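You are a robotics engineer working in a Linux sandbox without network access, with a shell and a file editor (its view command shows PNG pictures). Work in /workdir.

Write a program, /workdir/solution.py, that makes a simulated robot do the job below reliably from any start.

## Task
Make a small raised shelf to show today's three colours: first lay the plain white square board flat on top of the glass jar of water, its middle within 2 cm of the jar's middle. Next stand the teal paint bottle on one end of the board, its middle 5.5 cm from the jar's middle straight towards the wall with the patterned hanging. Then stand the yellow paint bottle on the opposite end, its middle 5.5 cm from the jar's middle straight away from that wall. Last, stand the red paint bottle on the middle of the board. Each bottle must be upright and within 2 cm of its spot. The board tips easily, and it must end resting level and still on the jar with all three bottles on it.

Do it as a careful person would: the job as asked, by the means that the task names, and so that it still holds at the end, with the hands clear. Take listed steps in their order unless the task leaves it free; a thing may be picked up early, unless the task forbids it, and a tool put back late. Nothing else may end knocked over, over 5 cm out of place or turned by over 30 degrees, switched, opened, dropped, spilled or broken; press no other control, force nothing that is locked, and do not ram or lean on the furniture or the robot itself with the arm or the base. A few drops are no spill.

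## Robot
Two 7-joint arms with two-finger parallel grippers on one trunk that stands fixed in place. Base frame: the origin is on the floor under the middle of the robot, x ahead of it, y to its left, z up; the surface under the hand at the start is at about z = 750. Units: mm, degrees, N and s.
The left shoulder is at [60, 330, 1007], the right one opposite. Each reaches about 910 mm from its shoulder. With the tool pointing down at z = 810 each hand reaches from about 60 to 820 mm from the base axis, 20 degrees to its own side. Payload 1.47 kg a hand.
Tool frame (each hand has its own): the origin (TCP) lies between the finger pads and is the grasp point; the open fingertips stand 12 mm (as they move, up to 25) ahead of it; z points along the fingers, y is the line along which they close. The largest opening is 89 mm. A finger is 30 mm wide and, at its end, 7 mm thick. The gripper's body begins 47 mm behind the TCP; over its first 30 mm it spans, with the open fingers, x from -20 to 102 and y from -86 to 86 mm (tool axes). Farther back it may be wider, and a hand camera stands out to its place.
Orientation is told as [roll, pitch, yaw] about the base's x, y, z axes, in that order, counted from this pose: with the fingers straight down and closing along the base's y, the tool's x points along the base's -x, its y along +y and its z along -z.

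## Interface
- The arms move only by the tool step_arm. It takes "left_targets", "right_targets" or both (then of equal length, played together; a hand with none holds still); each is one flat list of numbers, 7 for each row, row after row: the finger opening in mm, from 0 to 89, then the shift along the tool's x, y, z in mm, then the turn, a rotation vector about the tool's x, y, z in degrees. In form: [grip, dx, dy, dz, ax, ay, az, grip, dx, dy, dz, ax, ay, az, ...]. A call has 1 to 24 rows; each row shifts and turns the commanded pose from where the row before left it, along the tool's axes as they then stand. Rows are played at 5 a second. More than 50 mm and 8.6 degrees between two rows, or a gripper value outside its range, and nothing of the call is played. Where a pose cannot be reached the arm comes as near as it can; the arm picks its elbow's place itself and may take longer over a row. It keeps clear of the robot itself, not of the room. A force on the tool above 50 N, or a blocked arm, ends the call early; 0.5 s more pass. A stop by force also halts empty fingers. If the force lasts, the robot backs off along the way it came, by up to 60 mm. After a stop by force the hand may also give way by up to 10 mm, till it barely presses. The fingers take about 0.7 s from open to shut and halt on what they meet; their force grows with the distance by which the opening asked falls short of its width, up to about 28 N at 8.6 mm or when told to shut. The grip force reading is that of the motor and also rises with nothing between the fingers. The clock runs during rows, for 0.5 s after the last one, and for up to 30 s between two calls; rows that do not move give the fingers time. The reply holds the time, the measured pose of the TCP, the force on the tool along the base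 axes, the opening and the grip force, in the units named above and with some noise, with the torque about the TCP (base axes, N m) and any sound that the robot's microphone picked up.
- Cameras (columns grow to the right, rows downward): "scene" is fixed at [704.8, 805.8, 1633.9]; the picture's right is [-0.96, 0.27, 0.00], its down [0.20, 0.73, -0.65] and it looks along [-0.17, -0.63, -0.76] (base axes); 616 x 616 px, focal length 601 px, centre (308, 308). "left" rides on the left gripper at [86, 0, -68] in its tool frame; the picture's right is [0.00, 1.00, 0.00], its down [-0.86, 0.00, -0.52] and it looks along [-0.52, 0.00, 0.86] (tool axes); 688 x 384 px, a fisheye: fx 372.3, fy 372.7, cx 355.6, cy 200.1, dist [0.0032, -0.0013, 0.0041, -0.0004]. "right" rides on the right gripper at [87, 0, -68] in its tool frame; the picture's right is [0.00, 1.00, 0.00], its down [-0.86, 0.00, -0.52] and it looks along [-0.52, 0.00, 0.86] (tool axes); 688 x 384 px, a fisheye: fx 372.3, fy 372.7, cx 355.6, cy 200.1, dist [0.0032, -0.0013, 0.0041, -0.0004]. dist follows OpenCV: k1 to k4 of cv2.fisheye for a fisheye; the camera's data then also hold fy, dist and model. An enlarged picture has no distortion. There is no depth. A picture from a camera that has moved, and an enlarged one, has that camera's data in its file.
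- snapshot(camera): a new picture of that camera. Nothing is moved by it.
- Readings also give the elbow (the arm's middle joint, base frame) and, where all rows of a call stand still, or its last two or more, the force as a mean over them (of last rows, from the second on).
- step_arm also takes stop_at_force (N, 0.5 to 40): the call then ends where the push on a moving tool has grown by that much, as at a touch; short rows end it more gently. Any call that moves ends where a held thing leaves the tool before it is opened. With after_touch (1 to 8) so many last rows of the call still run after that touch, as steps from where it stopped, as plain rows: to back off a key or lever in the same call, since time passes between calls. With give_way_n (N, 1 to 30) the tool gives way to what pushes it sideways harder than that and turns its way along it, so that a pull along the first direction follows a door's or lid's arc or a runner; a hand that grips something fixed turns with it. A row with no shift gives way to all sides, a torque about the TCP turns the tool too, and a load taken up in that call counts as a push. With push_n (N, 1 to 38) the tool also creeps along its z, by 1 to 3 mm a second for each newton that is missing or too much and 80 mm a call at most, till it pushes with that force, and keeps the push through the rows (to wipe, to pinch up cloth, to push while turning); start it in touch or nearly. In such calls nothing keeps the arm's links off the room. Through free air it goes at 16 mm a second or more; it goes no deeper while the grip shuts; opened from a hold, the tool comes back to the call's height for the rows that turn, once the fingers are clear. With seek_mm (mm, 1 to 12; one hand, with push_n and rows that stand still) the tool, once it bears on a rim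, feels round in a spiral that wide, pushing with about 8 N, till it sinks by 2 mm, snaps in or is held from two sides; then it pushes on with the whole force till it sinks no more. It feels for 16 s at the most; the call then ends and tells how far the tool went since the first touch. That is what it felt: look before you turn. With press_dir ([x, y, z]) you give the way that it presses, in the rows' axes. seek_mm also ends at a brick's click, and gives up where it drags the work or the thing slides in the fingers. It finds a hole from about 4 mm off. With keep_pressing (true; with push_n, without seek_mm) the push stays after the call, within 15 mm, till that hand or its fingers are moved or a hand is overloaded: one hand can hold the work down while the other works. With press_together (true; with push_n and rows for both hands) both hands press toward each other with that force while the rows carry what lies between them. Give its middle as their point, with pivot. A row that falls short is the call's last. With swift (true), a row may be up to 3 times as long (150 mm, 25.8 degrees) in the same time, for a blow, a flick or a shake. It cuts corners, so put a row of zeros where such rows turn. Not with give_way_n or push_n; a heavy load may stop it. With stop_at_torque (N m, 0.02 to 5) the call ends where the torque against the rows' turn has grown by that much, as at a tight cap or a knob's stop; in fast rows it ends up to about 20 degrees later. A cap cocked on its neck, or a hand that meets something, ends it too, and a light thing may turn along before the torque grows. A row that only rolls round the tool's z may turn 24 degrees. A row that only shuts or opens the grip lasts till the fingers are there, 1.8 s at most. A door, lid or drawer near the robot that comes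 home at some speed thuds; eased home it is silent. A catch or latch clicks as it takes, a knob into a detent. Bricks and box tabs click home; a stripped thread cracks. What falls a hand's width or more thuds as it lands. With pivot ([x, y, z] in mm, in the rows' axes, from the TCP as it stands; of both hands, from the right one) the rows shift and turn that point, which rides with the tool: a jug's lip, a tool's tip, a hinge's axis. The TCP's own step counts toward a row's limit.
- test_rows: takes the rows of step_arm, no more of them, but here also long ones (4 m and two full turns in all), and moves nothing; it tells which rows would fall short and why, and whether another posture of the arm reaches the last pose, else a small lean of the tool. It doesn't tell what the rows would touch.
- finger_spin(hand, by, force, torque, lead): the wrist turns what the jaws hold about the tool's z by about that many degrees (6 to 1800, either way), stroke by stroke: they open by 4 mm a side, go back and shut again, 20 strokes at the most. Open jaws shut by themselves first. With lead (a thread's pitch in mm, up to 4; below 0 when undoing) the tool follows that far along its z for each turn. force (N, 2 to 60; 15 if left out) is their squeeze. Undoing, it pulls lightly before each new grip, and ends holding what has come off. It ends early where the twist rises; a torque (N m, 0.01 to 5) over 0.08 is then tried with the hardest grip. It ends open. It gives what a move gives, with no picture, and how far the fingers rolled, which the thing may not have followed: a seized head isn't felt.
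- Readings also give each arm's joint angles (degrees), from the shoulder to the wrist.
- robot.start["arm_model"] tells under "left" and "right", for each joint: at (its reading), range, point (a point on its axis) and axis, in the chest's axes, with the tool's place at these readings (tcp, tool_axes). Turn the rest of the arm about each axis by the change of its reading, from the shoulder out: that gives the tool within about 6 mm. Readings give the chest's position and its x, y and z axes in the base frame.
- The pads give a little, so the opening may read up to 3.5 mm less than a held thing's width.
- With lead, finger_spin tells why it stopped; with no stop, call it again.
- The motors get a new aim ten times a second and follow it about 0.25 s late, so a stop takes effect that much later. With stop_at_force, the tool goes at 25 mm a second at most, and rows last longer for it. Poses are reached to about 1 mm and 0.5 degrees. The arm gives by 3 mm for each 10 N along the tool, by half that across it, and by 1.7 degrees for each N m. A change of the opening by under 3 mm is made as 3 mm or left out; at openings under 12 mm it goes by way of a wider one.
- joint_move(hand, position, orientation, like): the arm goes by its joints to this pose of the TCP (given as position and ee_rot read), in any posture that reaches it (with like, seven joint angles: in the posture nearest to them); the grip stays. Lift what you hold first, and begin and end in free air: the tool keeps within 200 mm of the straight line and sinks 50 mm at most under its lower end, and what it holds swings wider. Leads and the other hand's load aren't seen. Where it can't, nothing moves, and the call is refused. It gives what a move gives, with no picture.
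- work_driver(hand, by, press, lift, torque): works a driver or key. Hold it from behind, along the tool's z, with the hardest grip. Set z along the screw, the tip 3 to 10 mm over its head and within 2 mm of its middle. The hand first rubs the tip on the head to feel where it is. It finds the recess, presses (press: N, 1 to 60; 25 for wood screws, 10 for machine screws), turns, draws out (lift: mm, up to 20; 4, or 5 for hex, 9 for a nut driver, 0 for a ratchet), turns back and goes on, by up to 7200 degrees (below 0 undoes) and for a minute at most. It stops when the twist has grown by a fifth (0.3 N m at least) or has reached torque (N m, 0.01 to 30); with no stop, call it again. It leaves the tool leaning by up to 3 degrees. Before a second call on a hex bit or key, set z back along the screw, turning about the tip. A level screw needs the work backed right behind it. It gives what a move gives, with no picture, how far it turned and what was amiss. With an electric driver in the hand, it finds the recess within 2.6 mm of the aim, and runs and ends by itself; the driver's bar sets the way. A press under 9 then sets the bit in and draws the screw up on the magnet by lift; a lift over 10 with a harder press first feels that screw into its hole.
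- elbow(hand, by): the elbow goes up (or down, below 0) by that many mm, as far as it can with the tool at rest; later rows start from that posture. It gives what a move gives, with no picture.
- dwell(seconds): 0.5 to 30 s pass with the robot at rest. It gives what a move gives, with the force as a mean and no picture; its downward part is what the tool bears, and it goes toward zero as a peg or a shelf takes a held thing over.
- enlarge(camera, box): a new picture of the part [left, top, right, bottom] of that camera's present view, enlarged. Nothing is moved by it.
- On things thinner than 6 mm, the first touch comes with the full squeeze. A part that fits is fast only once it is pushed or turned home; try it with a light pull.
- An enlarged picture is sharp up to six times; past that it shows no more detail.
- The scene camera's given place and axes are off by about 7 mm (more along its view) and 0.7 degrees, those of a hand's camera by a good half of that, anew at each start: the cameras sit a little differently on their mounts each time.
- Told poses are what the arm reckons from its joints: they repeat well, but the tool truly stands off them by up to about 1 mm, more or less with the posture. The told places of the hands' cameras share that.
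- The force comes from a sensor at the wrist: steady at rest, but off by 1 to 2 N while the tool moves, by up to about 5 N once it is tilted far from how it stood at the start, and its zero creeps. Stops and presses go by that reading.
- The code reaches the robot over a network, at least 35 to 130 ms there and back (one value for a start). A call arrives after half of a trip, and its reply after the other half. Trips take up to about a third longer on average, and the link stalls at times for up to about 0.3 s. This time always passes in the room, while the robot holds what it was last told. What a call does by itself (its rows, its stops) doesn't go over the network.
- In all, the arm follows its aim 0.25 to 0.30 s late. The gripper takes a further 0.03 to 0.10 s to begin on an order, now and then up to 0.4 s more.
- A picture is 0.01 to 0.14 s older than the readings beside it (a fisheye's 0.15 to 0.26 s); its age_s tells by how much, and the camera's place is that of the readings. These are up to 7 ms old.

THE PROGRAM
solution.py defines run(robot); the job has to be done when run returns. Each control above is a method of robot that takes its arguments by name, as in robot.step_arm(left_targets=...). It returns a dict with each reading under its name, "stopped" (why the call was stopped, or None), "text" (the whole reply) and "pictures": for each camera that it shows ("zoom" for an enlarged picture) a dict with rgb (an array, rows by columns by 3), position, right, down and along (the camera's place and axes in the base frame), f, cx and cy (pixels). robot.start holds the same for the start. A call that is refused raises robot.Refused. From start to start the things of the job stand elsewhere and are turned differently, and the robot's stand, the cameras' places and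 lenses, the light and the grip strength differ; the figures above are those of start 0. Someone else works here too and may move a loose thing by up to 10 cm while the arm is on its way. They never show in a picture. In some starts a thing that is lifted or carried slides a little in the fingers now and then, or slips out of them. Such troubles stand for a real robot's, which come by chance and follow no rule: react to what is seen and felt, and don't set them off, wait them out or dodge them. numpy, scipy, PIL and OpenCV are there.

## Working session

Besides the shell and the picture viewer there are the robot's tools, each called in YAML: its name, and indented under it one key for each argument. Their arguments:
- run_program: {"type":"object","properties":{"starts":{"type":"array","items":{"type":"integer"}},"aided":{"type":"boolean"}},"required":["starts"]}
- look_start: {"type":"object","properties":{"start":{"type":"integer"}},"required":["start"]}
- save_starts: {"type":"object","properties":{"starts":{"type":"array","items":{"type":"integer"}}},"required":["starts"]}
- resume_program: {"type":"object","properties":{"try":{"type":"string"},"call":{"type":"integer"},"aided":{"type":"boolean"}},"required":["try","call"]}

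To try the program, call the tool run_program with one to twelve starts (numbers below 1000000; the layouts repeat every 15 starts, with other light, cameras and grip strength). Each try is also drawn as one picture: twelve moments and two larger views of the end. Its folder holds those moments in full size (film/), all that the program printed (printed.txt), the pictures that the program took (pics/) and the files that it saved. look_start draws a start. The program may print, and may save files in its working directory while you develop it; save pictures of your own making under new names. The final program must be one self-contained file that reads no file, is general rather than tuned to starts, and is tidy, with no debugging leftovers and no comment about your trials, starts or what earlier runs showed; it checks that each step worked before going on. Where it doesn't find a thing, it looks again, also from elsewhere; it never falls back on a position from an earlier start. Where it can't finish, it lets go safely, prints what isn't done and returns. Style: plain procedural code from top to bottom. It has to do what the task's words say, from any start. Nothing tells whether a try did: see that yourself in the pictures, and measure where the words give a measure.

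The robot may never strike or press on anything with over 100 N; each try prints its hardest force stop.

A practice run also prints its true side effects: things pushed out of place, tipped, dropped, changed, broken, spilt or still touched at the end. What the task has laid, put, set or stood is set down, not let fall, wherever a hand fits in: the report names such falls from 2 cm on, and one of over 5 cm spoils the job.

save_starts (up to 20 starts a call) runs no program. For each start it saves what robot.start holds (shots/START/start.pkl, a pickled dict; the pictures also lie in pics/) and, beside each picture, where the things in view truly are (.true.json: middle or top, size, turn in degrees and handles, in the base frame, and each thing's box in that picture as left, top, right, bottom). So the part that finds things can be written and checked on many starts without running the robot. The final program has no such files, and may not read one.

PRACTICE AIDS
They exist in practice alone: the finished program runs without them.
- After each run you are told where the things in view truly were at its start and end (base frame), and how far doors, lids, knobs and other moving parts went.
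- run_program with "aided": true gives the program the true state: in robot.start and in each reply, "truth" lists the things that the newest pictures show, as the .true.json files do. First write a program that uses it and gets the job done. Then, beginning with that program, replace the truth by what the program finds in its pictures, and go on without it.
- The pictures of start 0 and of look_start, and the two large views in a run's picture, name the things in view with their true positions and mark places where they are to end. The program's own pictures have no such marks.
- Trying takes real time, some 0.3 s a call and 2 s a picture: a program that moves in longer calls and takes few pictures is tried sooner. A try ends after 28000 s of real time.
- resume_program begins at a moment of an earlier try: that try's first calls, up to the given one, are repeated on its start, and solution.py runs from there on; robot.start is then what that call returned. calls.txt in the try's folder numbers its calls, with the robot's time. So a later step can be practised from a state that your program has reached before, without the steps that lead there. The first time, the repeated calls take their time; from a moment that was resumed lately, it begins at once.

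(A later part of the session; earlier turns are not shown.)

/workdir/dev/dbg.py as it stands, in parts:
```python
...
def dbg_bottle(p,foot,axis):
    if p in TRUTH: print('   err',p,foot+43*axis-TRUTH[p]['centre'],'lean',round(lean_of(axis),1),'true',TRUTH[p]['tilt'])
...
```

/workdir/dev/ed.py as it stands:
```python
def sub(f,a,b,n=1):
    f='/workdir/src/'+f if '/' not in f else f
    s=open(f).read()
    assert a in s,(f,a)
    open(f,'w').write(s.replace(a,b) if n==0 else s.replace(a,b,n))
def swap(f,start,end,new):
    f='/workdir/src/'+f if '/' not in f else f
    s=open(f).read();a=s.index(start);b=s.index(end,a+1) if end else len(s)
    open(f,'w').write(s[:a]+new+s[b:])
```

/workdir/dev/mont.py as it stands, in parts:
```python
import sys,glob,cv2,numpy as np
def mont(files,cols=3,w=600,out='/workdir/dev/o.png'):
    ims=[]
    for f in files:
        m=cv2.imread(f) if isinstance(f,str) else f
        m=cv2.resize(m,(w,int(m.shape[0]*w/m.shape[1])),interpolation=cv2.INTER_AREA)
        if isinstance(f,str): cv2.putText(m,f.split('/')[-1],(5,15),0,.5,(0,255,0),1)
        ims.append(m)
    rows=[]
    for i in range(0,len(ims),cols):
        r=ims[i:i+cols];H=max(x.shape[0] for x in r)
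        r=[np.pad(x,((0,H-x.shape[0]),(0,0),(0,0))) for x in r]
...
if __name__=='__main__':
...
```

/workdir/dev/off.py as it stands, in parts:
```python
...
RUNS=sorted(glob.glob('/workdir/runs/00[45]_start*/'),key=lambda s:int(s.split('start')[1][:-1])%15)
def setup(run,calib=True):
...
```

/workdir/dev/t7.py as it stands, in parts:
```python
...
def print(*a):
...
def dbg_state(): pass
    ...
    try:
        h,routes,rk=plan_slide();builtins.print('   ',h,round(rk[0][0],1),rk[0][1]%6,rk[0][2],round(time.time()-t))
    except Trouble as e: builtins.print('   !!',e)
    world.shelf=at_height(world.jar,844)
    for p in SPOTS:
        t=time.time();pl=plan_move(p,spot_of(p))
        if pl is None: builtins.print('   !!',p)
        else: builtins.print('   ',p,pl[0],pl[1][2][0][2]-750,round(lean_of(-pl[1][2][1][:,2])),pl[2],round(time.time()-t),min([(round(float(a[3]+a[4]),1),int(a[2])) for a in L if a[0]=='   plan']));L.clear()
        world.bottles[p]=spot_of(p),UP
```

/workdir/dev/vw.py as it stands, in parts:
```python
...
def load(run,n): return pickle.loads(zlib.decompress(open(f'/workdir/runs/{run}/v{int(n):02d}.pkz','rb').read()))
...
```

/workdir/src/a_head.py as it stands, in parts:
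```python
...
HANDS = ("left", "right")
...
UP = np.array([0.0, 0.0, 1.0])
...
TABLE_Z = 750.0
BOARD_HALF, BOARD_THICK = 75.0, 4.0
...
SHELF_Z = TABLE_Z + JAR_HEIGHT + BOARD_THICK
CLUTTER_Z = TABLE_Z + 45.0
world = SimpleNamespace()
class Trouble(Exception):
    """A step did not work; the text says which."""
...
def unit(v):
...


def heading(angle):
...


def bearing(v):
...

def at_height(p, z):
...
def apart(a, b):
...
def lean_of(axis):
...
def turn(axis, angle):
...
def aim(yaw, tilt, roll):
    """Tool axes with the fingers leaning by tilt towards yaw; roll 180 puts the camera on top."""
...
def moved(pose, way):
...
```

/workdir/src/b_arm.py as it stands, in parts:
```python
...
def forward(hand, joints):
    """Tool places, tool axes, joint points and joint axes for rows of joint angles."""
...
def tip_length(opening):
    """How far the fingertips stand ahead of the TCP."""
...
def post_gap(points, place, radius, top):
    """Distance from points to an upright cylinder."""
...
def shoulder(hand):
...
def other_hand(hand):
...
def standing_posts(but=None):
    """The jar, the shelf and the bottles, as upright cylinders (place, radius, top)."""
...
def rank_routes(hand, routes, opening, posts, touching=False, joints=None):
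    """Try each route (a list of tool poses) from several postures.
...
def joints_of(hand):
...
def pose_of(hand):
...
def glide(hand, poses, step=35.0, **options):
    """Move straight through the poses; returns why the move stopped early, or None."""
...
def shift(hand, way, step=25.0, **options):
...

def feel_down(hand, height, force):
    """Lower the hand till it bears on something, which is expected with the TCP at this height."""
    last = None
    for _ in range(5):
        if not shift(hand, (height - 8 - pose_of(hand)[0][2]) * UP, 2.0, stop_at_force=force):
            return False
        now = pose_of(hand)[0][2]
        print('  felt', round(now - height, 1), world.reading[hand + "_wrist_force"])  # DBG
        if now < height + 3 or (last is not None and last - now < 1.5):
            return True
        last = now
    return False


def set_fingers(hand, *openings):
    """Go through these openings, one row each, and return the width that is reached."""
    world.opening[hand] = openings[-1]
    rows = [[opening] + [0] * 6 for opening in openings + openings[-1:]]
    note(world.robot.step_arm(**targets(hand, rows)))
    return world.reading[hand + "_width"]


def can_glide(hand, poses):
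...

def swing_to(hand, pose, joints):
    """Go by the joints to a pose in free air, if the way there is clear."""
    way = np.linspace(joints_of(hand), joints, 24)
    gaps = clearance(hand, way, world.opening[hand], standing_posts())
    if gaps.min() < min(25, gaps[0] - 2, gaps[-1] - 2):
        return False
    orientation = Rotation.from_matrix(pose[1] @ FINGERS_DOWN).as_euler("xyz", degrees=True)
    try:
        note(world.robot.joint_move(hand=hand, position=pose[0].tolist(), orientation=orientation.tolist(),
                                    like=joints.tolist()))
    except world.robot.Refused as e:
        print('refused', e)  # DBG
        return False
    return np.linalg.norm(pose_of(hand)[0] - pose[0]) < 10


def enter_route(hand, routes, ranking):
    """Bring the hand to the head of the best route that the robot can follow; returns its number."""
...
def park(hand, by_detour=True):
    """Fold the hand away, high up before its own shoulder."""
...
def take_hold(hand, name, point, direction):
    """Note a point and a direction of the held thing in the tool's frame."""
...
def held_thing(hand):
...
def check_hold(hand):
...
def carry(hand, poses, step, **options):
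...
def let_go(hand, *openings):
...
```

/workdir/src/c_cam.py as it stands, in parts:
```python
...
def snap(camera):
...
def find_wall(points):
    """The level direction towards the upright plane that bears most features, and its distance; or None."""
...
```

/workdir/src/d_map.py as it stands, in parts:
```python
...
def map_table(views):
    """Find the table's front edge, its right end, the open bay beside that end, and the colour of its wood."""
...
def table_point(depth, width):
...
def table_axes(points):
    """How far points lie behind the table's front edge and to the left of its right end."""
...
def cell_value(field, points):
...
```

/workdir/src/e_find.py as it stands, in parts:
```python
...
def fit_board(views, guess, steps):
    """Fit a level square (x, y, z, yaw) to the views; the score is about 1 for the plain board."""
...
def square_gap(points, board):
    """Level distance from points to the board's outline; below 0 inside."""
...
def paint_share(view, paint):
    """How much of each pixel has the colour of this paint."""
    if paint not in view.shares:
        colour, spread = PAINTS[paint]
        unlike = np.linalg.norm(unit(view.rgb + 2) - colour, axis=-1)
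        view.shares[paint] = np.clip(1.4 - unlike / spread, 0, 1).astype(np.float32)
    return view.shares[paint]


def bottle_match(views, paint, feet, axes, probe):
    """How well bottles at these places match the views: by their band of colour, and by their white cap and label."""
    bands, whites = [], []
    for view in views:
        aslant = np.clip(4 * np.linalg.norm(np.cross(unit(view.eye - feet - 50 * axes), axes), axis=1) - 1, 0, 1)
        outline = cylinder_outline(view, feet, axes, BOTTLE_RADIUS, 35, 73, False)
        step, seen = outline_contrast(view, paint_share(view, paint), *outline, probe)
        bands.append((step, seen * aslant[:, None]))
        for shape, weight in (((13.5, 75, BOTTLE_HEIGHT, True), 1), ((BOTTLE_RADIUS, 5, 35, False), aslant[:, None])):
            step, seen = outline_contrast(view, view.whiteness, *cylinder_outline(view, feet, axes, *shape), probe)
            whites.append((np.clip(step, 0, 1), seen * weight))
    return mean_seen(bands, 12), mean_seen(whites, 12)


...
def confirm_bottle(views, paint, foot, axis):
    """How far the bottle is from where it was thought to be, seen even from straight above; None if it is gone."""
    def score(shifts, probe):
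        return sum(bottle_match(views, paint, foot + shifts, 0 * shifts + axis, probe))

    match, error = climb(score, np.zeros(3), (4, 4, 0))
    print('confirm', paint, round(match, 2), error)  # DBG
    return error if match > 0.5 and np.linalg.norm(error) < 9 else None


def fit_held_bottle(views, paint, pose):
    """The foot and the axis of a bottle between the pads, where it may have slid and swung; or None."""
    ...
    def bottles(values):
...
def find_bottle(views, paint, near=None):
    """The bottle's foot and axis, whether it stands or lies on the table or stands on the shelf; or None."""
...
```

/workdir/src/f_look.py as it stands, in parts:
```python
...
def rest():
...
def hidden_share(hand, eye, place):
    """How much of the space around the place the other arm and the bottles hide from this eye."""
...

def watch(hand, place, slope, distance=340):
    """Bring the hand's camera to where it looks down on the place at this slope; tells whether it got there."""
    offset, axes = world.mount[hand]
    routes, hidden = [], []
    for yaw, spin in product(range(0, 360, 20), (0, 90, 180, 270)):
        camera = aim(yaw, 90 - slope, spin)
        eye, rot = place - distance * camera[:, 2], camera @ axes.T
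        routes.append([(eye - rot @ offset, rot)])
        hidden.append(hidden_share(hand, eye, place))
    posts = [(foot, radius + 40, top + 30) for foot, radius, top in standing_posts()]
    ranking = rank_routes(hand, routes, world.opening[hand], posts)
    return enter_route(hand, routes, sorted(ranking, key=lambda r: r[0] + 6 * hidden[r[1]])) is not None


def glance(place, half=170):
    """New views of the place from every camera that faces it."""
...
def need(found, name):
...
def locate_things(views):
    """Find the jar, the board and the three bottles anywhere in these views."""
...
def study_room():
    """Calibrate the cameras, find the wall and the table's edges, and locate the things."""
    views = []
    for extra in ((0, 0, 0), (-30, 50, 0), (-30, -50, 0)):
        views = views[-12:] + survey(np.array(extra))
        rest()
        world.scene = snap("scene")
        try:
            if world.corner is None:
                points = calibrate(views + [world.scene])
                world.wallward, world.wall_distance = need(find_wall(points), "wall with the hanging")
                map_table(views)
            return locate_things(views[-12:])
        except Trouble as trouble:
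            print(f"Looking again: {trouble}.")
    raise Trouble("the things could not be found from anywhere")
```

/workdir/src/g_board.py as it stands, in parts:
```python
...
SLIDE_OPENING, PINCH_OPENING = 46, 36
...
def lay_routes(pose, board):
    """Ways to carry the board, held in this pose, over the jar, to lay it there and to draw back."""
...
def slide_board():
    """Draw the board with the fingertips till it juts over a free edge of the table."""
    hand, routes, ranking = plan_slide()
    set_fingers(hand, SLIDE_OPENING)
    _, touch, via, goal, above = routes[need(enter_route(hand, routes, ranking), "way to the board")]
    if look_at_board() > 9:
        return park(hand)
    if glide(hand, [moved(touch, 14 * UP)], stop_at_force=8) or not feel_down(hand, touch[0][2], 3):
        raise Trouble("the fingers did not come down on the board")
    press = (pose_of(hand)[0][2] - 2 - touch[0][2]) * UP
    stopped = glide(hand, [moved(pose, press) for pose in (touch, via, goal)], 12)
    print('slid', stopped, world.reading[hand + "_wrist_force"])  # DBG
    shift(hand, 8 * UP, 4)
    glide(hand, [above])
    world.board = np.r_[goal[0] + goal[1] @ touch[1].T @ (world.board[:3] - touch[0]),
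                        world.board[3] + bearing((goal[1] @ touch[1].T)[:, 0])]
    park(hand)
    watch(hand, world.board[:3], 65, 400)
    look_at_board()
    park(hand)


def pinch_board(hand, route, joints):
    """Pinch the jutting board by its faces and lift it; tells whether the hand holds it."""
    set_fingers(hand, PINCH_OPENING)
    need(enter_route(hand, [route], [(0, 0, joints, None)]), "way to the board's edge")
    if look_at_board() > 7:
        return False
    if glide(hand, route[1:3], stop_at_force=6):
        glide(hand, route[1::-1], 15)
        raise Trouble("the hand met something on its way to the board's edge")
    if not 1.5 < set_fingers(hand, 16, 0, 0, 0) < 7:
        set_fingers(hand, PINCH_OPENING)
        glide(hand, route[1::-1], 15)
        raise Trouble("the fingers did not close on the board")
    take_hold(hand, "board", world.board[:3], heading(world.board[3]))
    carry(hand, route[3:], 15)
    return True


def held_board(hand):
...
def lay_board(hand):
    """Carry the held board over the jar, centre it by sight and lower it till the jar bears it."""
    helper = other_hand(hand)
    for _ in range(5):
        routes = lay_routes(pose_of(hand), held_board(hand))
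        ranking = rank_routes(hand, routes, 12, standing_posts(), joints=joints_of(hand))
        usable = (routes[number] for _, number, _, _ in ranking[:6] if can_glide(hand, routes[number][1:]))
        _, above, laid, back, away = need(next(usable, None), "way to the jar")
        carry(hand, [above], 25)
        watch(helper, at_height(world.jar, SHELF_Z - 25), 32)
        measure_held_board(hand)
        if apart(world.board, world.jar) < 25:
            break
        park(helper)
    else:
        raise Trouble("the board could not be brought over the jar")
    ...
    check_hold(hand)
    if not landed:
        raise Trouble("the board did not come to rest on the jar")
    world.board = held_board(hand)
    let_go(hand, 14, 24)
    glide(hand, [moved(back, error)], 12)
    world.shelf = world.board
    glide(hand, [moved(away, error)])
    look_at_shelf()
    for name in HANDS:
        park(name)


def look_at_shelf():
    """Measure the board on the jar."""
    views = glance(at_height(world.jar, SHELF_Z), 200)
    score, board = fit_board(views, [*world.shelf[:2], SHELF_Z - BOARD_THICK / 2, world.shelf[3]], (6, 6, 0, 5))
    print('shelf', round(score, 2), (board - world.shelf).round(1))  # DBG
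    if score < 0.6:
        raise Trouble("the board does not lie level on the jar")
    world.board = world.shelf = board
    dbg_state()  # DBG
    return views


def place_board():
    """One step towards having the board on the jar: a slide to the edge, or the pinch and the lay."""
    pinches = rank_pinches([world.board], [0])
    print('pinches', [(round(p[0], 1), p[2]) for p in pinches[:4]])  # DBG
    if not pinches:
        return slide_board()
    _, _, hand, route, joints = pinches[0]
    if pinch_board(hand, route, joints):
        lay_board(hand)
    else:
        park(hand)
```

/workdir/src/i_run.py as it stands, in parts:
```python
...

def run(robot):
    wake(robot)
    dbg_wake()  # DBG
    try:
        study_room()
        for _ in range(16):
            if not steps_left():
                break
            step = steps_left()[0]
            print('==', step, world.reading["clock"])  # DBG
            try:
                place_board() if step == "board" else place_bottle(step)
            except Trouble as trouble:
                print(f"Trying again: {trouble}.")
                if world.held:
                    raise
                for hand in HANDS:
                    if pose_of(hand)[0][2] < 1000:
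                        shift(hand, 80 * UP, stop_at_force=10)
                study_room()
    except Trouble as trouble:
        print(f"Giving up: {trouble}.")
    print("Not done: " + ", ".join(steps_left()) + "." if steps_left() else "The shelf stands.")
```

View /workdir/dev/o.png

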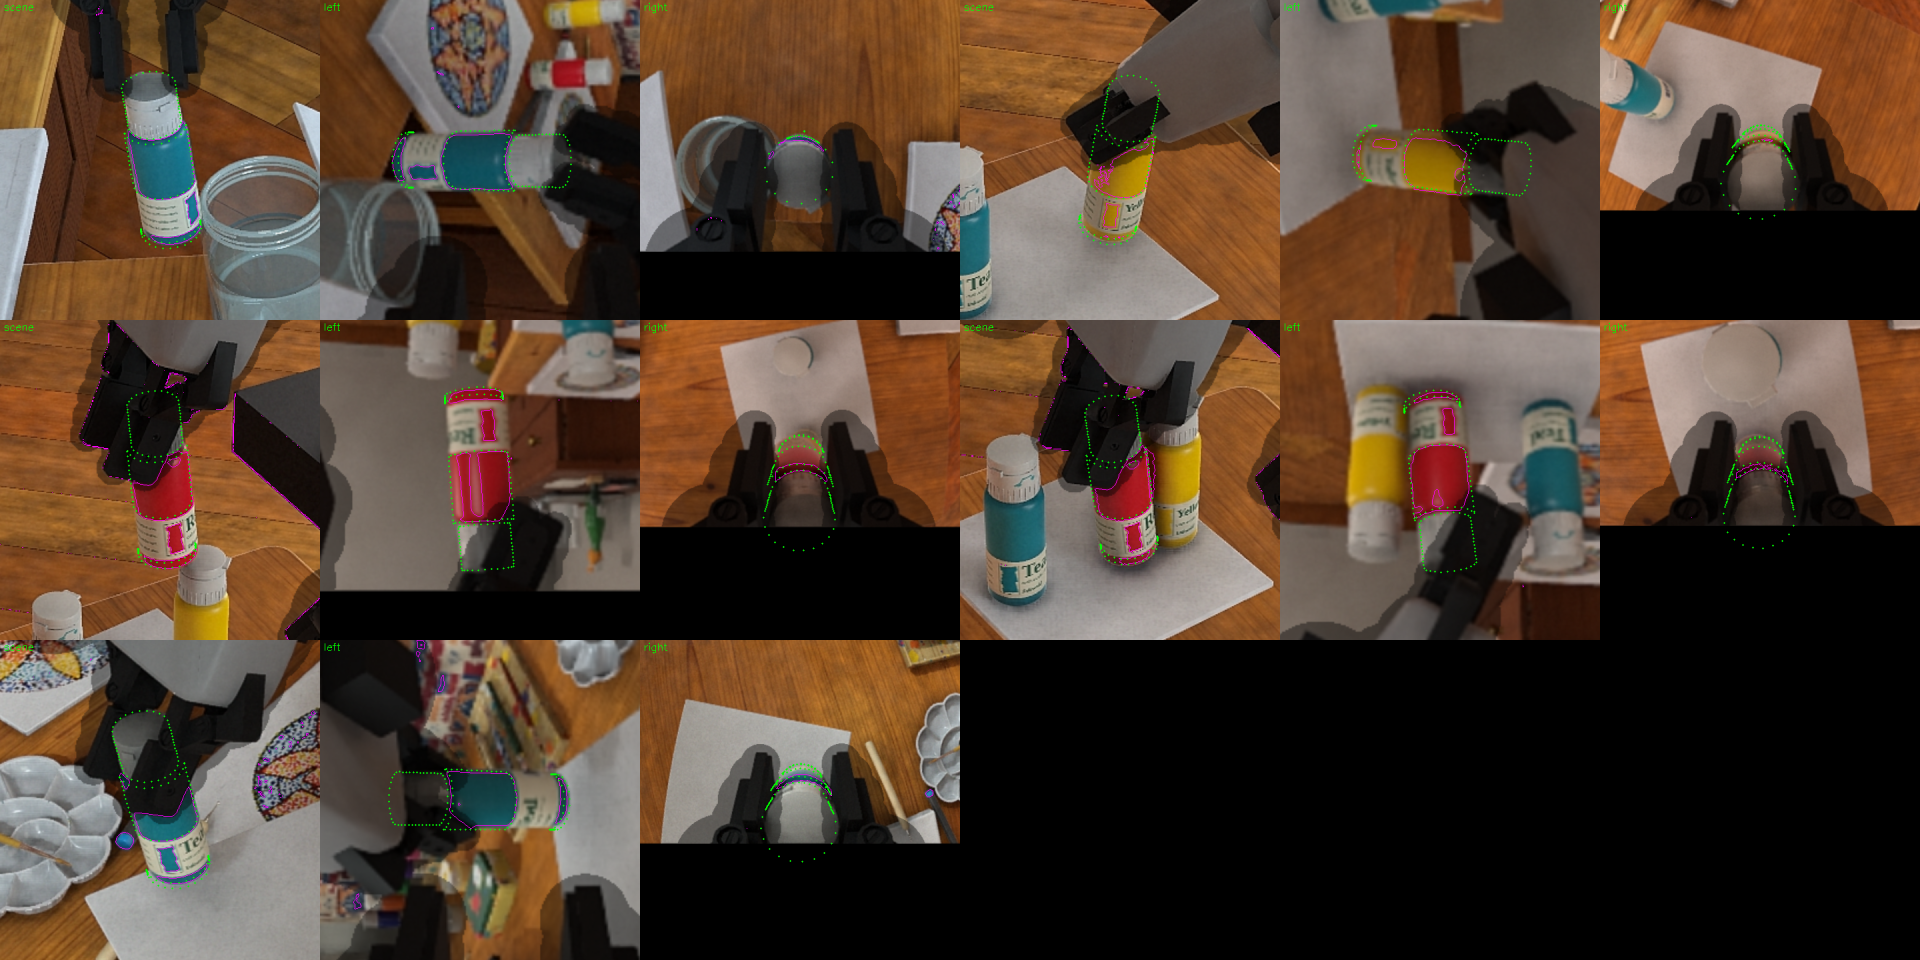

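```bash
cd /workdir && cat > src/h_bottle.py <<'E'
# ---------------------------------------------------------------- the bottles

SPOTS = {"teal": 55.0, "yellow": -55.0, "red": 0.0}
# The teal bottle stands alone at first; a little nearer the middle, it keeps the board well from tipping.
LEEWAY = {"teal": -5.0, "yellow": -2.0, "red": -3.0}
BOTTLE_OPENING, RELEASE_OPENING = 62, 42
# Grips: the height on the bottle, how far ahead of the TCP the pads take it, and a cost.
GRIPS = [(54, 5, 0.0), (62, 14, 0.6), (94, 6, 2.5)]
# A bottle that has slid to the very fingertips hangs this far below the TCP.
LONGEST_HANG = 125.0


def spot_of(paint):
    return at_height(world.jar + SPOTS[paint] * world.wallward, SHELF_Z)


def pick_routes(hand, paint):
    """Ways to take the bottle, as (kind of grip, cost, route); a route ends with the bottle lifted clear."""
    foot, axis = world.bottles[paint]
    grips = []
    if lean_of(axis) < 45:
        for (height, ahead, cost), tilt, side in product(GRIPS, (25, 40, 55, 70), range(-75, 76, 15)):
            rot = aim(bearing(foot - shoulder(hand)) + side, tilt, 180)
            grips.append(((height, tilt), cost, (foot + height * axis - ahead * rot[:, 2], rot)))
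    else:
        for tilt, roll in ((10, 0), (25, 0), (10, 180), (25, 180), (40, 180), (55, 180)):
            rot = aim(bearing(-axis), tilt, roll)
            middle = foot + 52 * axis
            tips = rot @ [15 if roll == 0 else -15, 0, tip_length(30)]
            grips.append(((roll, tilt), 0, (middle + (tips[2] + 12) / -rot[2, 2] * rot[:, 2], rot)))
    near = [top for place, radius, top in standing_posts(paint) if apart(place, foot) < radius + 120]
    lifted = max(near + [SHELF_Z]) + LONGEST_HANG
    choices = []
    for kind, cost, grip in grips:
        before = moved(grip, -55 * grip[1][:, 2])
        hover = at_height(before[0] - 25 * grip[1][:, 2], foot[2] + 170), grip[1]
        choices.append((kind, cost, [hover, before, grip, (at_height(grip[0], max(lifted, foot[2] + 130)), grip[1])]))
    return choices


def standing_pose(pose, foot, axis, spot, twist=0.0):
    """The tool pose that stands a bottle, held like this, upright on the spot and turned by twist."""
    righting = Rotation.from_rotvec(unit(np.cross(axis, UP)) * lean_of(axis), degrees=True).as_matrix()
    swing = turn("z", twist) @ righting
    return spot + swing @ (pose[0] - foot), swing @ pose[1]


def set_routes(pose, foot, axis, spot, paint):
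    """Ways to carry the bottle from this pose to the spot, over the table top, to stand it and to draw back."""
    depth, width = table_axes(spot)
    past_bay = table_axes(foot)[1] < 0 and depth < world.bay_depth + 60
    via = table_point(world.bay_depth + 60, max(width, 90)) if past_bay else (foot + spot) / 2
    line = np.vstack([np.linspace(foot, via, 20), np.linspace(via, spot, 20)])
    tops = [top for place, radius, top in standing_posts(paint)
            if np.linalg.norm((line - place)[:, :2], axis=1).min() < radius + 45]
    height = max(tops + [SHELF_Z]) + LONGEST_HANG + 5
    routes = []
    for twist in range(-165, 166, 15):
        passing, stood = standing_pose(pose, foot, axis, via, twist / 2), standing_pose(pose, foot, axis, spot, twist)
        back = moved(stood, -55 * stood[1][:, 2])
        routes.append([pose, *((at_height(place, height), rot) for place, rot in (passing, stood)),
                       stood, back, moved(back, 70 * UP)])
    return routes


def plan_move(paint, spot):
    """The best hand, pick route and first joints for bringing the bottle to the spot; or None."""
    (foot, axis), posts, plans = world.bottles[paint], standing_posts(paint), []
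    for hand in HANDS:
        choices, tried = pick_routes(hand, paint), []
        for cost, number, first, last in rank_routes(hand, [c[2] for c in choices], BOTTLE_OPENING, posts, True):
            kind, extra, route = choices[number]
            alike = [joints for other, joints in tried if other == kind]
            if len(alike) < 2 and all(np.abs(first - joints).max() > 40 for joints in alike):
                tried.append((kind, first))
                routes = set_routes(route[-1], foot + route[-1][0] - route[-2][0], axis, spot, paint)
                ranking = rank_routes(hand, routes, RELEASE_OPENING, posts, True, last)
                if ranking:
                    plans.append((cost + extra + ranking[0][0], hand, route, first))
                    print('   plan', hand, kind, round(cost + extra, 1), round(ranking[0][0], 1))  # DBG
    return min(plans, key=lambda plan: plan[0])[1:] if plans else None


def seek_bottle(hand, paint):
    """Look aslant at where the bottle was, and find it near there."""
    place = world.bottles[paint][0] + 40 * UP
    shift(hand, 40 * UP)
    watch(hand, place, 45, 380)
    world.bottles[paint] = need(find_bottle(glance(place, 220), paint, place), paint + " bottle")
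    dbg_state()  # DBG


def pick_bottle(hand, paint, route, joints):
    """Look at the bottle from close by, grip it and lift it; tells whether the hand holds it."""
    set_fingers(hand, BOTTLE_OPENING)
    need(enter_route(hand, [route], [(0, 0, joints, None)]), f"way to the {paint} bottle")
    foot, axis = world.bottles[paint]
    rest()
    error = confirm_bottle([snap(hand)], paint, foot, axis)
    if error is None:
        seek_bottle(hand, paint)
        return False
    world.bottles[paint] = foot + error, axis
    dbg_state()  # DBG
    hover, before, grip, lifted = (moved(pose, error) for pose in route)
    if not approach(hand, [before, grip], 4) or not 22 < set_fingers(hand, 50, 40, 0, 0, 0) < 35:
        print('miss', world.reading[hand + "_width"])  # DBG
        set_fingers(hand, 45, BOTTLE_OPENING)
        glide(hand, [moved(pose_of(hand), before[0] - grip[0]), hover], 15)
        seek_bottle(hand, paint)
        return False
    print('grip', world.reading[hand + "_width"], round(grip[0][2] - foot[2]), round(lean_of(-grip[1][:, 2])), world.reading["clock"])  # DBG
    take_hold(hand, paint + " bottle", *world.bottles.pop(paint))
    carry(hand, [lifted], 25)
    return True


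def measure_held_bottle(hand, paint):
    """See how the bottle sits in the fingers, if need be from other sides; returns the views."""
    for slope in (None, 35, 10):
        middle = pose_of(hand)[0] - 35 * UP
        if slope:
            watch(other_hand(hand), middle, slope)
        views = glance(middle, 220)
        check_hold(hand)
        bottle = fit_held_bottle(views, paint, pose_of(hand))
        if bottle is not None:
            dbg_bottle(paint, *bottle)  # DBG
            take_hold(hand, paint + " bottle", *bottle)
            return views
    raise Trouble(f"the {paint} bottle can't be seen in the hand")


def set_bottle(hand, paint, spot):
    """Carry the held bottle to the spot, straighten it by sight and lower it till it stands."""
    on_shelf = spot[2] > CLUTTER_Z
    routes = set_routes(pose_of(hand), *held_thing(hand), spot, paint)
    carry(hand, need(usable_route(hand, routes, RELEASE_OPENING), f"way with the {paint} bottle")[1:3], 35)
    watch(other_hand(hand), spot + 80 * UP, 22, 360, pose_of(hand)[1][:, 1])
    for _ in range(6):
        views = measure_held_bottle(hand, paint)
        if on_shelf:
            measure_shelf(views)
        foot, axis = held_thing(hand)
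        stood = standing_pose(pose_of(hand), foot, axis, spot)
        back = moved(stood, -55 * stood[1][:, 2])
        level = moved(stood, max(foot[2] - spot[2], 10) * UP)
        route = [pose_of(hand), level, stood, back, moved(back, 70 * UP)]
        if not rank_routes(hand, [route], RELEASE_OPENING - 4, standing_posts(), True, joints_of(hand)):
            raise Trouble(f"there is no room to stand the {paint} bottle as it is held")
        close = foot[2] < spot[2] + 20 and apart(foot, spot) < 7 and lean_of(axis) < 6
        glide(hand, [level, moved(stood, 10 * UP)], 10, stop_at_force=2.5)
        check_hold(hand)
        if close:
            break
    landed = close and feel_down(hand, stood[0][2], 1)
    check_hold(hand)
    if not landed:
        raise Trouble(f"the {paint} bottle did not come to stand")
    let_go(hand, *world.reading[hand + "_width"] + np.array([5, 9, 13]))
    world.bottles[paint] = spot, UP
    glide(hand, route[3:], 15)
    views = glance(spot + 20 * UP, 220)
    if on_shelf:
        measure_shelf(views)
    world.bottles[paint] = need(find_bottle(views, paint, spot), paint + " bottle")
    dbg_state()  # DBG
    for name in HANDS:
        park(name)


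def free_spots(paint, start):
    """Bare places on the table, well clear of the edges and of other things, the handiest first."""
    places = table_point(*np.mgrid[110:450:40, 110:600:40].reshape(2, -1))
    free = cell_value(world.to_clutter, places) > 45
    if world.shelf is None:
        free &= square_gap(places, world.board) > 50
    for place, radius, _ in standing_posts(paint):
        free &= post_gap(places, place, radius, 2000) > 70
    return sorted(places[free], key=lambda place: apart(place, world.jar) + apart(place, start))[:12:2]


def place_bottle(paint):
    """One step towards having the bottle on the shelf; by way of the table if it lies or is out of reach."""
    foot, axis = world.bottles[paint]
    spots = [spot for spot in free_spots(paint, foot) if apart(spot, foot) > 60 or lean_of(axis) > 45]
    if lean_of(axis) < 45:
        spots.insert(0, spot_of(paint) + LEEWAY[paint] * world.wallward)
    for spot in spots:
        plan = plan_move(paint, spot)
        if plan:
            hand, route, joints = plan
            if pick_bottle(hand, paint, route, joints):
                set_bottle(hand, paint, spot)
            return
    raise Trouble(f"no hand can move the {paint} bottle")


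E
python3 - <<'E'
exec(open('/workdir/dev/ed.py').read())
f='e_find.py'
sub(f,'''        aslant = np.clip(4 * np.linalg.norm(np.cross(unit(view.eye - feet - 50 * axes), axes), axis=1) - 1, 0, 1)
''','''        axis = unit(axes.mean(0))
        aslant = np.clip(4 * np.linalg.norm(np.cross(unit(view.eye - feet.mean(0) - 50 * axis), axis)) - 1, 0, 1)
''')
sub(f,'aslant[:, None]','aslant',0)
sub(f,'''        view.shares[paint] = np.clip(1.4 - unlike / spread, 0, 1).astype(np.float32)''','''        lit = np.clip(view.rgb.max(2) / 12 - 1.5, 0, 1)
        view.shares[paint] = (lit * np.clip(1.4 - unlike / spread, 0, 1)).astype(np.float32)''')
sub(f,'match > 0.5 and','match > 0.6 and')
f='b_arm.py'
sub(f,'''def feel_down(''','''def approach(hand, poses, force):
    """Move slowly through the poses, ready to stop at a touch; tells whether the hand got through."""
    for pose in poses:
        last = None
        while glide(hand, [pose], 15, stop_at_force=force):
            print('  touch', (pose_of(hand)[0] - pose[0]).round(1), world.reading[hand + "_wrist_force"])  # DBG
            if last is not None and np.linalg.norm(pose_of(hand)[0] - last) < 5:
                return False
            last = pose_of(hand)[0]
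    return True


def feel_down(''')
sub(f,'''def swing_to(''','''def usable_route(hand, routes, opening):
    """The best of these routes that the hand can follow from where it stands; or None."""
    ranking = rank_routes(hand, routes, opening, standing_posts(), world.held.name != "board", joints_of(hand))
    return next((routes[r[1]] for r in ranking[:6] if can_glide(hand, routes[r[1]][1:])), None)


def swing_to(''')
sub(f,'''    world.opening[hand] = openings[-1]
    rows''','''    if openings == (world.opening[hand],):
        return world.reading[hand + "_width"]
    world.opening[hand] = openings[-1]
    rows''')
f='f_look.py'
sub(f,'''def watch(hand, place, slope, distance=340):
    """Bring the hand's camera to where it looks down on the place at this slope; tells whether it got there."""
    offset, axes = world.mount[hand]
    routes, hidden = [], []''','''def watch(hand, place, slope, distance=340, along=UP):
    """Bring the hand's camera to where it looks down on the place at this slope, at best along the given line."""
    offset, axes = world.mount[hand]
    routes, costs = [], []''')
sub(f,'''        hidden.append(hidden_share(hand, eye, place))''','''        costs.append(6 * hidden_share(hand, eye, place) - 1.5 * abs(heading(yaw) @ along))''')
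sub(f,'''    ranking = rank_routes(hand, routes, world.opening[hand], posts)
    return enter_route(hand, routes, sorted(ranking, key=lambda r: r[0] + 6 * hidden[r[1]])) is not None''','''    enter_route(hand, routes, sorted(rank_routes(hand, routes, 89, posts), key=lambda r: r[0] + costs[r[1]]))
    set_fingers(hand, 89)''')
f='g_board.py'
sub(f,'''        routes = lay_routes(pose_of(hand), held_board(hand))
        ranking = rank_routes(hand, routes, 12, standing_posts(), joints=joints_of(hand))
        usable = (routes[number] for _, number, _, _ in ranking[:6] if can_glide(hand, routes[number][1:]))
        _, above, laid, back, away = need(next(usable, None), "way to the jar")''','''        routes = lay_routes(pose_of(hand), held_board(hand))
        _, above, laid, back, away = need(usable_route(hand, routes, 12), "way to the jar")''')
sub(f,'''    look_at_shelf()
''','''    measure_shelf(glance(at_height(world.jar, SHELF_Z), 200))
''')
swap(f,'def look_at_shelf','def place_board','''def measure_shelf(views):
    """Check that the board lies level on the jar, and note where."""
    score, board = fit_board(views, [*world.shelf[:2], SHELF_Z - BOARD_THICK / 2, world.shelf[3]], (6, 6, 0, 5))
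    print('shelf', round(score, 2), (board - world.shelf).round(1))  # DBG
    if score < 0.5:
        raise Trouble("the board does not lie level on the jar")
    world.board = world.shelf = board


''')
sub(f,'    if glide(hand, route[1:3], stop_at_force=6):','    if not approach(hand, route[1:3], 5):')
sub(f,'if glide(hand, [moved(touch, 14 * UP)], stop_at_force=8) or not','if not approach(hand, [moved(touch, 14 * UP)], 6) or not')
f='i_run.py'
sub(f,'''def run(robot):''','''def put_down():
    """Set what a hand still holds back on the table."""
    hand, name = world.held.hand, world.held.name
    park(other_hand(hand))
    if name == "board":
        _, before, grip, lifted = world.pinch
        carry(hand, [(at_height(pose_of(hand)[0], lifted[0][2]), pose_of(hand)[1]), lifted, moved(grip, 12 * UP)], 20)
        feel_down(hand, grip[0][2], 1.5)
        let_go(hand, 14, PINCH_OPENING)
        glide(hand, [before, moved(before, 130 * UP)], 15)
        return
    paint = name.split()[0]
    carry(hand, [(at_height(pose_of(hand)[0], max(pose_of(hand)[0][2], SHELF_Z + LONGEST_HANG)), pose_of(hand)[1])], 20)
    for spot in free_spots(paint, pose_of(hand)[0]):
        if usable_route(hand, set_routes(pose_of(hand), *held_thing(hand), spot, paint), RELEASE_OPENING):
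            return set_bottle(hand, paint, spot)
    raise Trouble(f"there is no place to put the {name} down")


def recover():
    """Empty the hands, draw them back and look at everything anew."""
    for _ in range(2):
        try:
            if world.held:
                put_down()
        except Trouble as trouble:
            print(f"While putting down: {trouble}.")
    if world.held:
        hand = world.held.hand
        shift(hand, (TABLE_Z - pose_of(hand)[0][2]) * UP, 10, stop_at_force=3)
        let_go(hand, 45, 60)
    for hand in HANDS:
        place, rot = pose_of(hand)
        if place[2] < SHELF_Z + 130:
            glide(hand, [(place - 50 * rot[:, 2], rot), (at_height(place - 50 * rot[:, 2], SHELF_Z + 180), rot)], 20)
    study_room()


def run(robot):''')
swap(f,'                if world.held:\n                    raise','    except Trouble as trouble:\n        print(f"Giving','                recover()\n')
sub('g_board.py','''    take_hold(hand, "board", world.board[:3], heading(world.board[3]))
''','''    take_hold(hand, "board", world.board[:3], heading(world.board[3]))
    world.pinch = route
''')
sub('/workdir/dev/t7.py','(round(float(a[3]+a[4]),1),int(a[2]))','(round(float(a[3]+a[4]),1),a[2])')
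sub('/workdir/dev/t7.py','''    try:
        h,routes''','''    try:
        if os.environ.get('NOB'): raise Trouble('skip')
        h,routes''')
sub('/workdir/dev/t7.py',"world.shelf=at_height(world.jar,844)","world.shelf=np.r_[at_height(world.jar,844),0]")
sub('/workdir/dev/t7.py',"plan_move(p,spot_of(p))","plan_move(p,spot_of(p)+LEEWAY[p]*world.wallward)")
sub('/workdir/dev/t7.py',"world.bottles[p]=spot_of(p),UP","world.bottles[p]=spot_of(p)+LEEWAY[p]*world.wallward,UP")
E
./build.sh; export NOB=1 OMP_NUM_THREADS=1; (python3 dev/t7.py 0 1 2 3 4 5 6 > /tmp/a.txt 2>&1 &  python3 dev/t7.py 7 8 9 10 11 12 13 > /tmp/b.txt 2>&1; wait); cat /tmp/a.txt /tmp/b.txt | grep -v skip | sed 's/\[[^]]*\]//g'
```

```text
1666 solution.py
_start0/   21
    teal right 72.72462220366572 40  6 (6.9, (62, 40))
    yellow right 70.03007010891463 55  5 (4.8, (62, 55))
    red right 70.03007010891463 55  6 (8.7, (62, 55))
start16/   11
    teal right 72.72462220366572 40  4 (5.7, (62, 40))
    yellow right 72.72462220366572 40  4 (4.4, (62, 40))
    red right 97.44145861810625 55  5 (8.8, (94, 55))
start17/   12
    teal right 58.53153893518322 25  4 (4.5, (54, 25))
    yellow right 72.72462220366572 40  5 (4.1, (62, 40))
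    red right 98.59626665871383 40  5 (8.3, (94, 40))
start18/   14
    teal right 72.72462220366572 40  5 (5.9, (62, 40))
    yellow right 72.72462220366572 40  4 (4.0, (62, 40))
    red right 97.44145861810625 55  6 (9.3, (94, 55))
start19/   13
    teal right 58.53153893518322 25  4 (4.5, (54, 25))
    yellow right 57.83022221559486 40  5 (3.8, (54, 40))
    red right 70.03007010891463 55  8 (7.6, (62, 55))
start20/   17
    teal right 70.03007010891463 55  5 (4.9, (62, 55))
    yellow right 98.59626665871383 40  3 (6.4, (94, 40))
    red right 74.68830901851311 25  5 (5.0, (62, 25))
start21/   17
    teal right 72.72462220366572 40  5 (6.0, (62, 40))
    yellow right 72.72462220366572 40  5 (4.2, (62, 40))
    red right 98.59626665871383 40  4 (7.9, (94, 40))
start22/   16
    teal right 58.53153893518322 25  5 (4.4, (54, 25))
    yellow right 72.72462220366572 40  5 (4.0, (62, 40))
    red right 98.59626665871383 40  5 (8.3, (94, 40))
start23/   14
    teal right 70.03007010891463 55  5 (4.9, (62, 55))
    yellow right 98.59626665871383 40  3 (6.2, (94, 40))
    red right 74.68830901851311 25  5 (5.0, (62, 25))
start24/   14
    teal right 70.03007010891463 55  5 (4.8, (62, 55))
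    yellow right 98.59626665871383 40  4 (6.4, (94, 40))
    red right 74.68830901851311 25  6 (5.2, (62, 25))
start25/   15
    teal right 70.03007010891463 55  6 (5.3, (62, 55))
    yellow right 98.59626665871383 40  3 (6.2, (94, 40))
    red right 74.68830901851311 25  5 (5.9, (62, 25))
start26/   11
    teal right 72.72462220366572 40  4 (5.8, (62, 40))
    yellow right 57.83022221559486 40  4 (4.1, (54, 40))
    red right 98.59626665871383 40  5 (6.7, (94, 40))
start27/   20
   !! teal
    yellow right 96.05212085995402 70  3 (10.8, (94, 70))
   !! red
start14/   13
    teal right 57.83022221559486 40  5 (4.0, (54, 40))
    yellow right 74.68830901851311 25  5 (4.6, (62, 25))
    red right 74.68830901851311 25  6 (5.1, (62, 25))
```

```bash
cd /workdir && cat > dev/t8.py <<'E'
exec(open('/workdir/dev/off.py').read())
np.set_printoptions(precision=0,suppress=True,linewidth=200)
import builtins
def print(*a): pass
def dbg_state(): pass
run=RUNS[int(sys.argv[1])]
views,T=setup(run);views=views[1:]
start,out=pickle.load(open(run+'survey.pkl','rb'));world.reading=out[0][2]
world.wallward,world.wall_distance=find_wall(world.points)
map_table(views);locate_things(views)
builtins.print(world.bottles,world.arm_model['right']['range'])
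q=np.tile([0,0,0,0,0,0,0.],(10,1));q[:,3]=np.arange(0,100,10)
builtins.print(np.linalg.norm(forward('right',q)[2][:,5]-shoulder('right'),axis=1))
world.shelf=np.r_[at_height(world.jar,844),0]
for p in SPOTS:
    posts=standing_posts(p);foot,axis=world.bottles[p];spot=spot_of(p)+LEEWAY[p]*world.wallward
    ch=pick_routes('right',p);rk=rank_routes('right',[c[2] for c in ch],62,posts,True)
    builtins.print(p,'pick',sorted({ch[r[1]][0] for r in rk}))
    for h in HANDS:
        ok={}
        for kind,_,route in ch[5::11]:
            rs=[r[2:] for r in set_routes(route[-1],foot+route[-1][0]-route[-2][0],axis,spot,p)]
            rk=rank_routes(h,rs,42,posts,True)
            if rk: ok[kind]=round(float(rk[0][0]),1)
        builtins.print('   set',h,ok)
    world.bottles[p]=spot,UP
E
OMP_NUM_THREADS=1 python3 dev/t8.py 12
```

```text
{'teal': (array([ 821., -368.,  750.]), array([0., 0., 1.])), 'yellow': (array([ 800., -435.,  750.]), array([0., 0., 1.])), 'red': (array([ 724., -360.,  750.]), array([0., 0., 1.]))} [[-175.0, 175.0], [-116.0, 118.0], [-175.0, 175.0], [-3.0, 181.0], [-175.0, 175.0], [-95.0, 178.0], [-175.0, 175.0]]
[636. 645. 649. 647. 642. 631. 615. 595. 570. 541.]
teal pick [(54, 25), (62, 25), (62, 40), (94, 25), (94, 40), (94, 55)]
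   set left {(54, 25): 1.3, (54, 40): 1.3, (54, 55): 1.4, (54, 70): 1.7, (62, 25): 1.3, (62, 40): 1.3, (62, 55): 1.4, (62, 70): 1.5, (94, 25): 1.4, (94, 40): 1.3, (94, 55): 1.4, (94, 70): 1.5}
   set right {(54, 40): 2.1, (54, 55): 1.7, (54, 70): 2.1, (62, 40): 1.7, (62, 55): 1.7, (62, 70): 1.8, (94, 40): 2.0, (94, 55): 1.7, (94, 70): 1.8}
yellow pick [(54, 25), (54, 40), (54, 55), (62, 25), (62, 40), (62, 55), (94, 25), (94, 40), (94, 55), (94, 70)]
   set left {(54, 25): 1.3, (54, 40): 1.3, (54, 55): 1.3, (54, 70): 1.5, (62, 25): 1.3, (62, 40): 1.2, (62, 55): 1.2, (62, 70): 1.3, (94, 25): 1.2, (94, 40): 1.2, (94, 55): 1.3, (94, 70): 1.3}
   set right {(54, 40): 3.1, (54, 55): 1.8, (54, 70): 2.0, (62, 40): 2.6, (62, 55): 1.8, (62, 70): 1.8, (94, 40): 3.0, (94, 55): 1.7, (94, 70): 1.8}
red pick [(54, 25), (54, 40), (54, 55), (62, 25), (62, 40), (62, 55), (94, 25), (94, 40), (94, 55), (94, 70)]
   set left {(54, 70): 6.0, (62, 25): 2.9, (62, 40): 6.3, (62, 55): 4.9, (62, 70): 4.4, (94, 25): 2.0, (94, 40): 2.4, (94, 55): 3.2, (94, 70): 4.7}
   set right {(54, 70): 6.5, (62, 55): 5.4, (62, 70): 4.9, (94, 40): 5.8, (94, 55): 4.6, (94, 70): 5.1}
```

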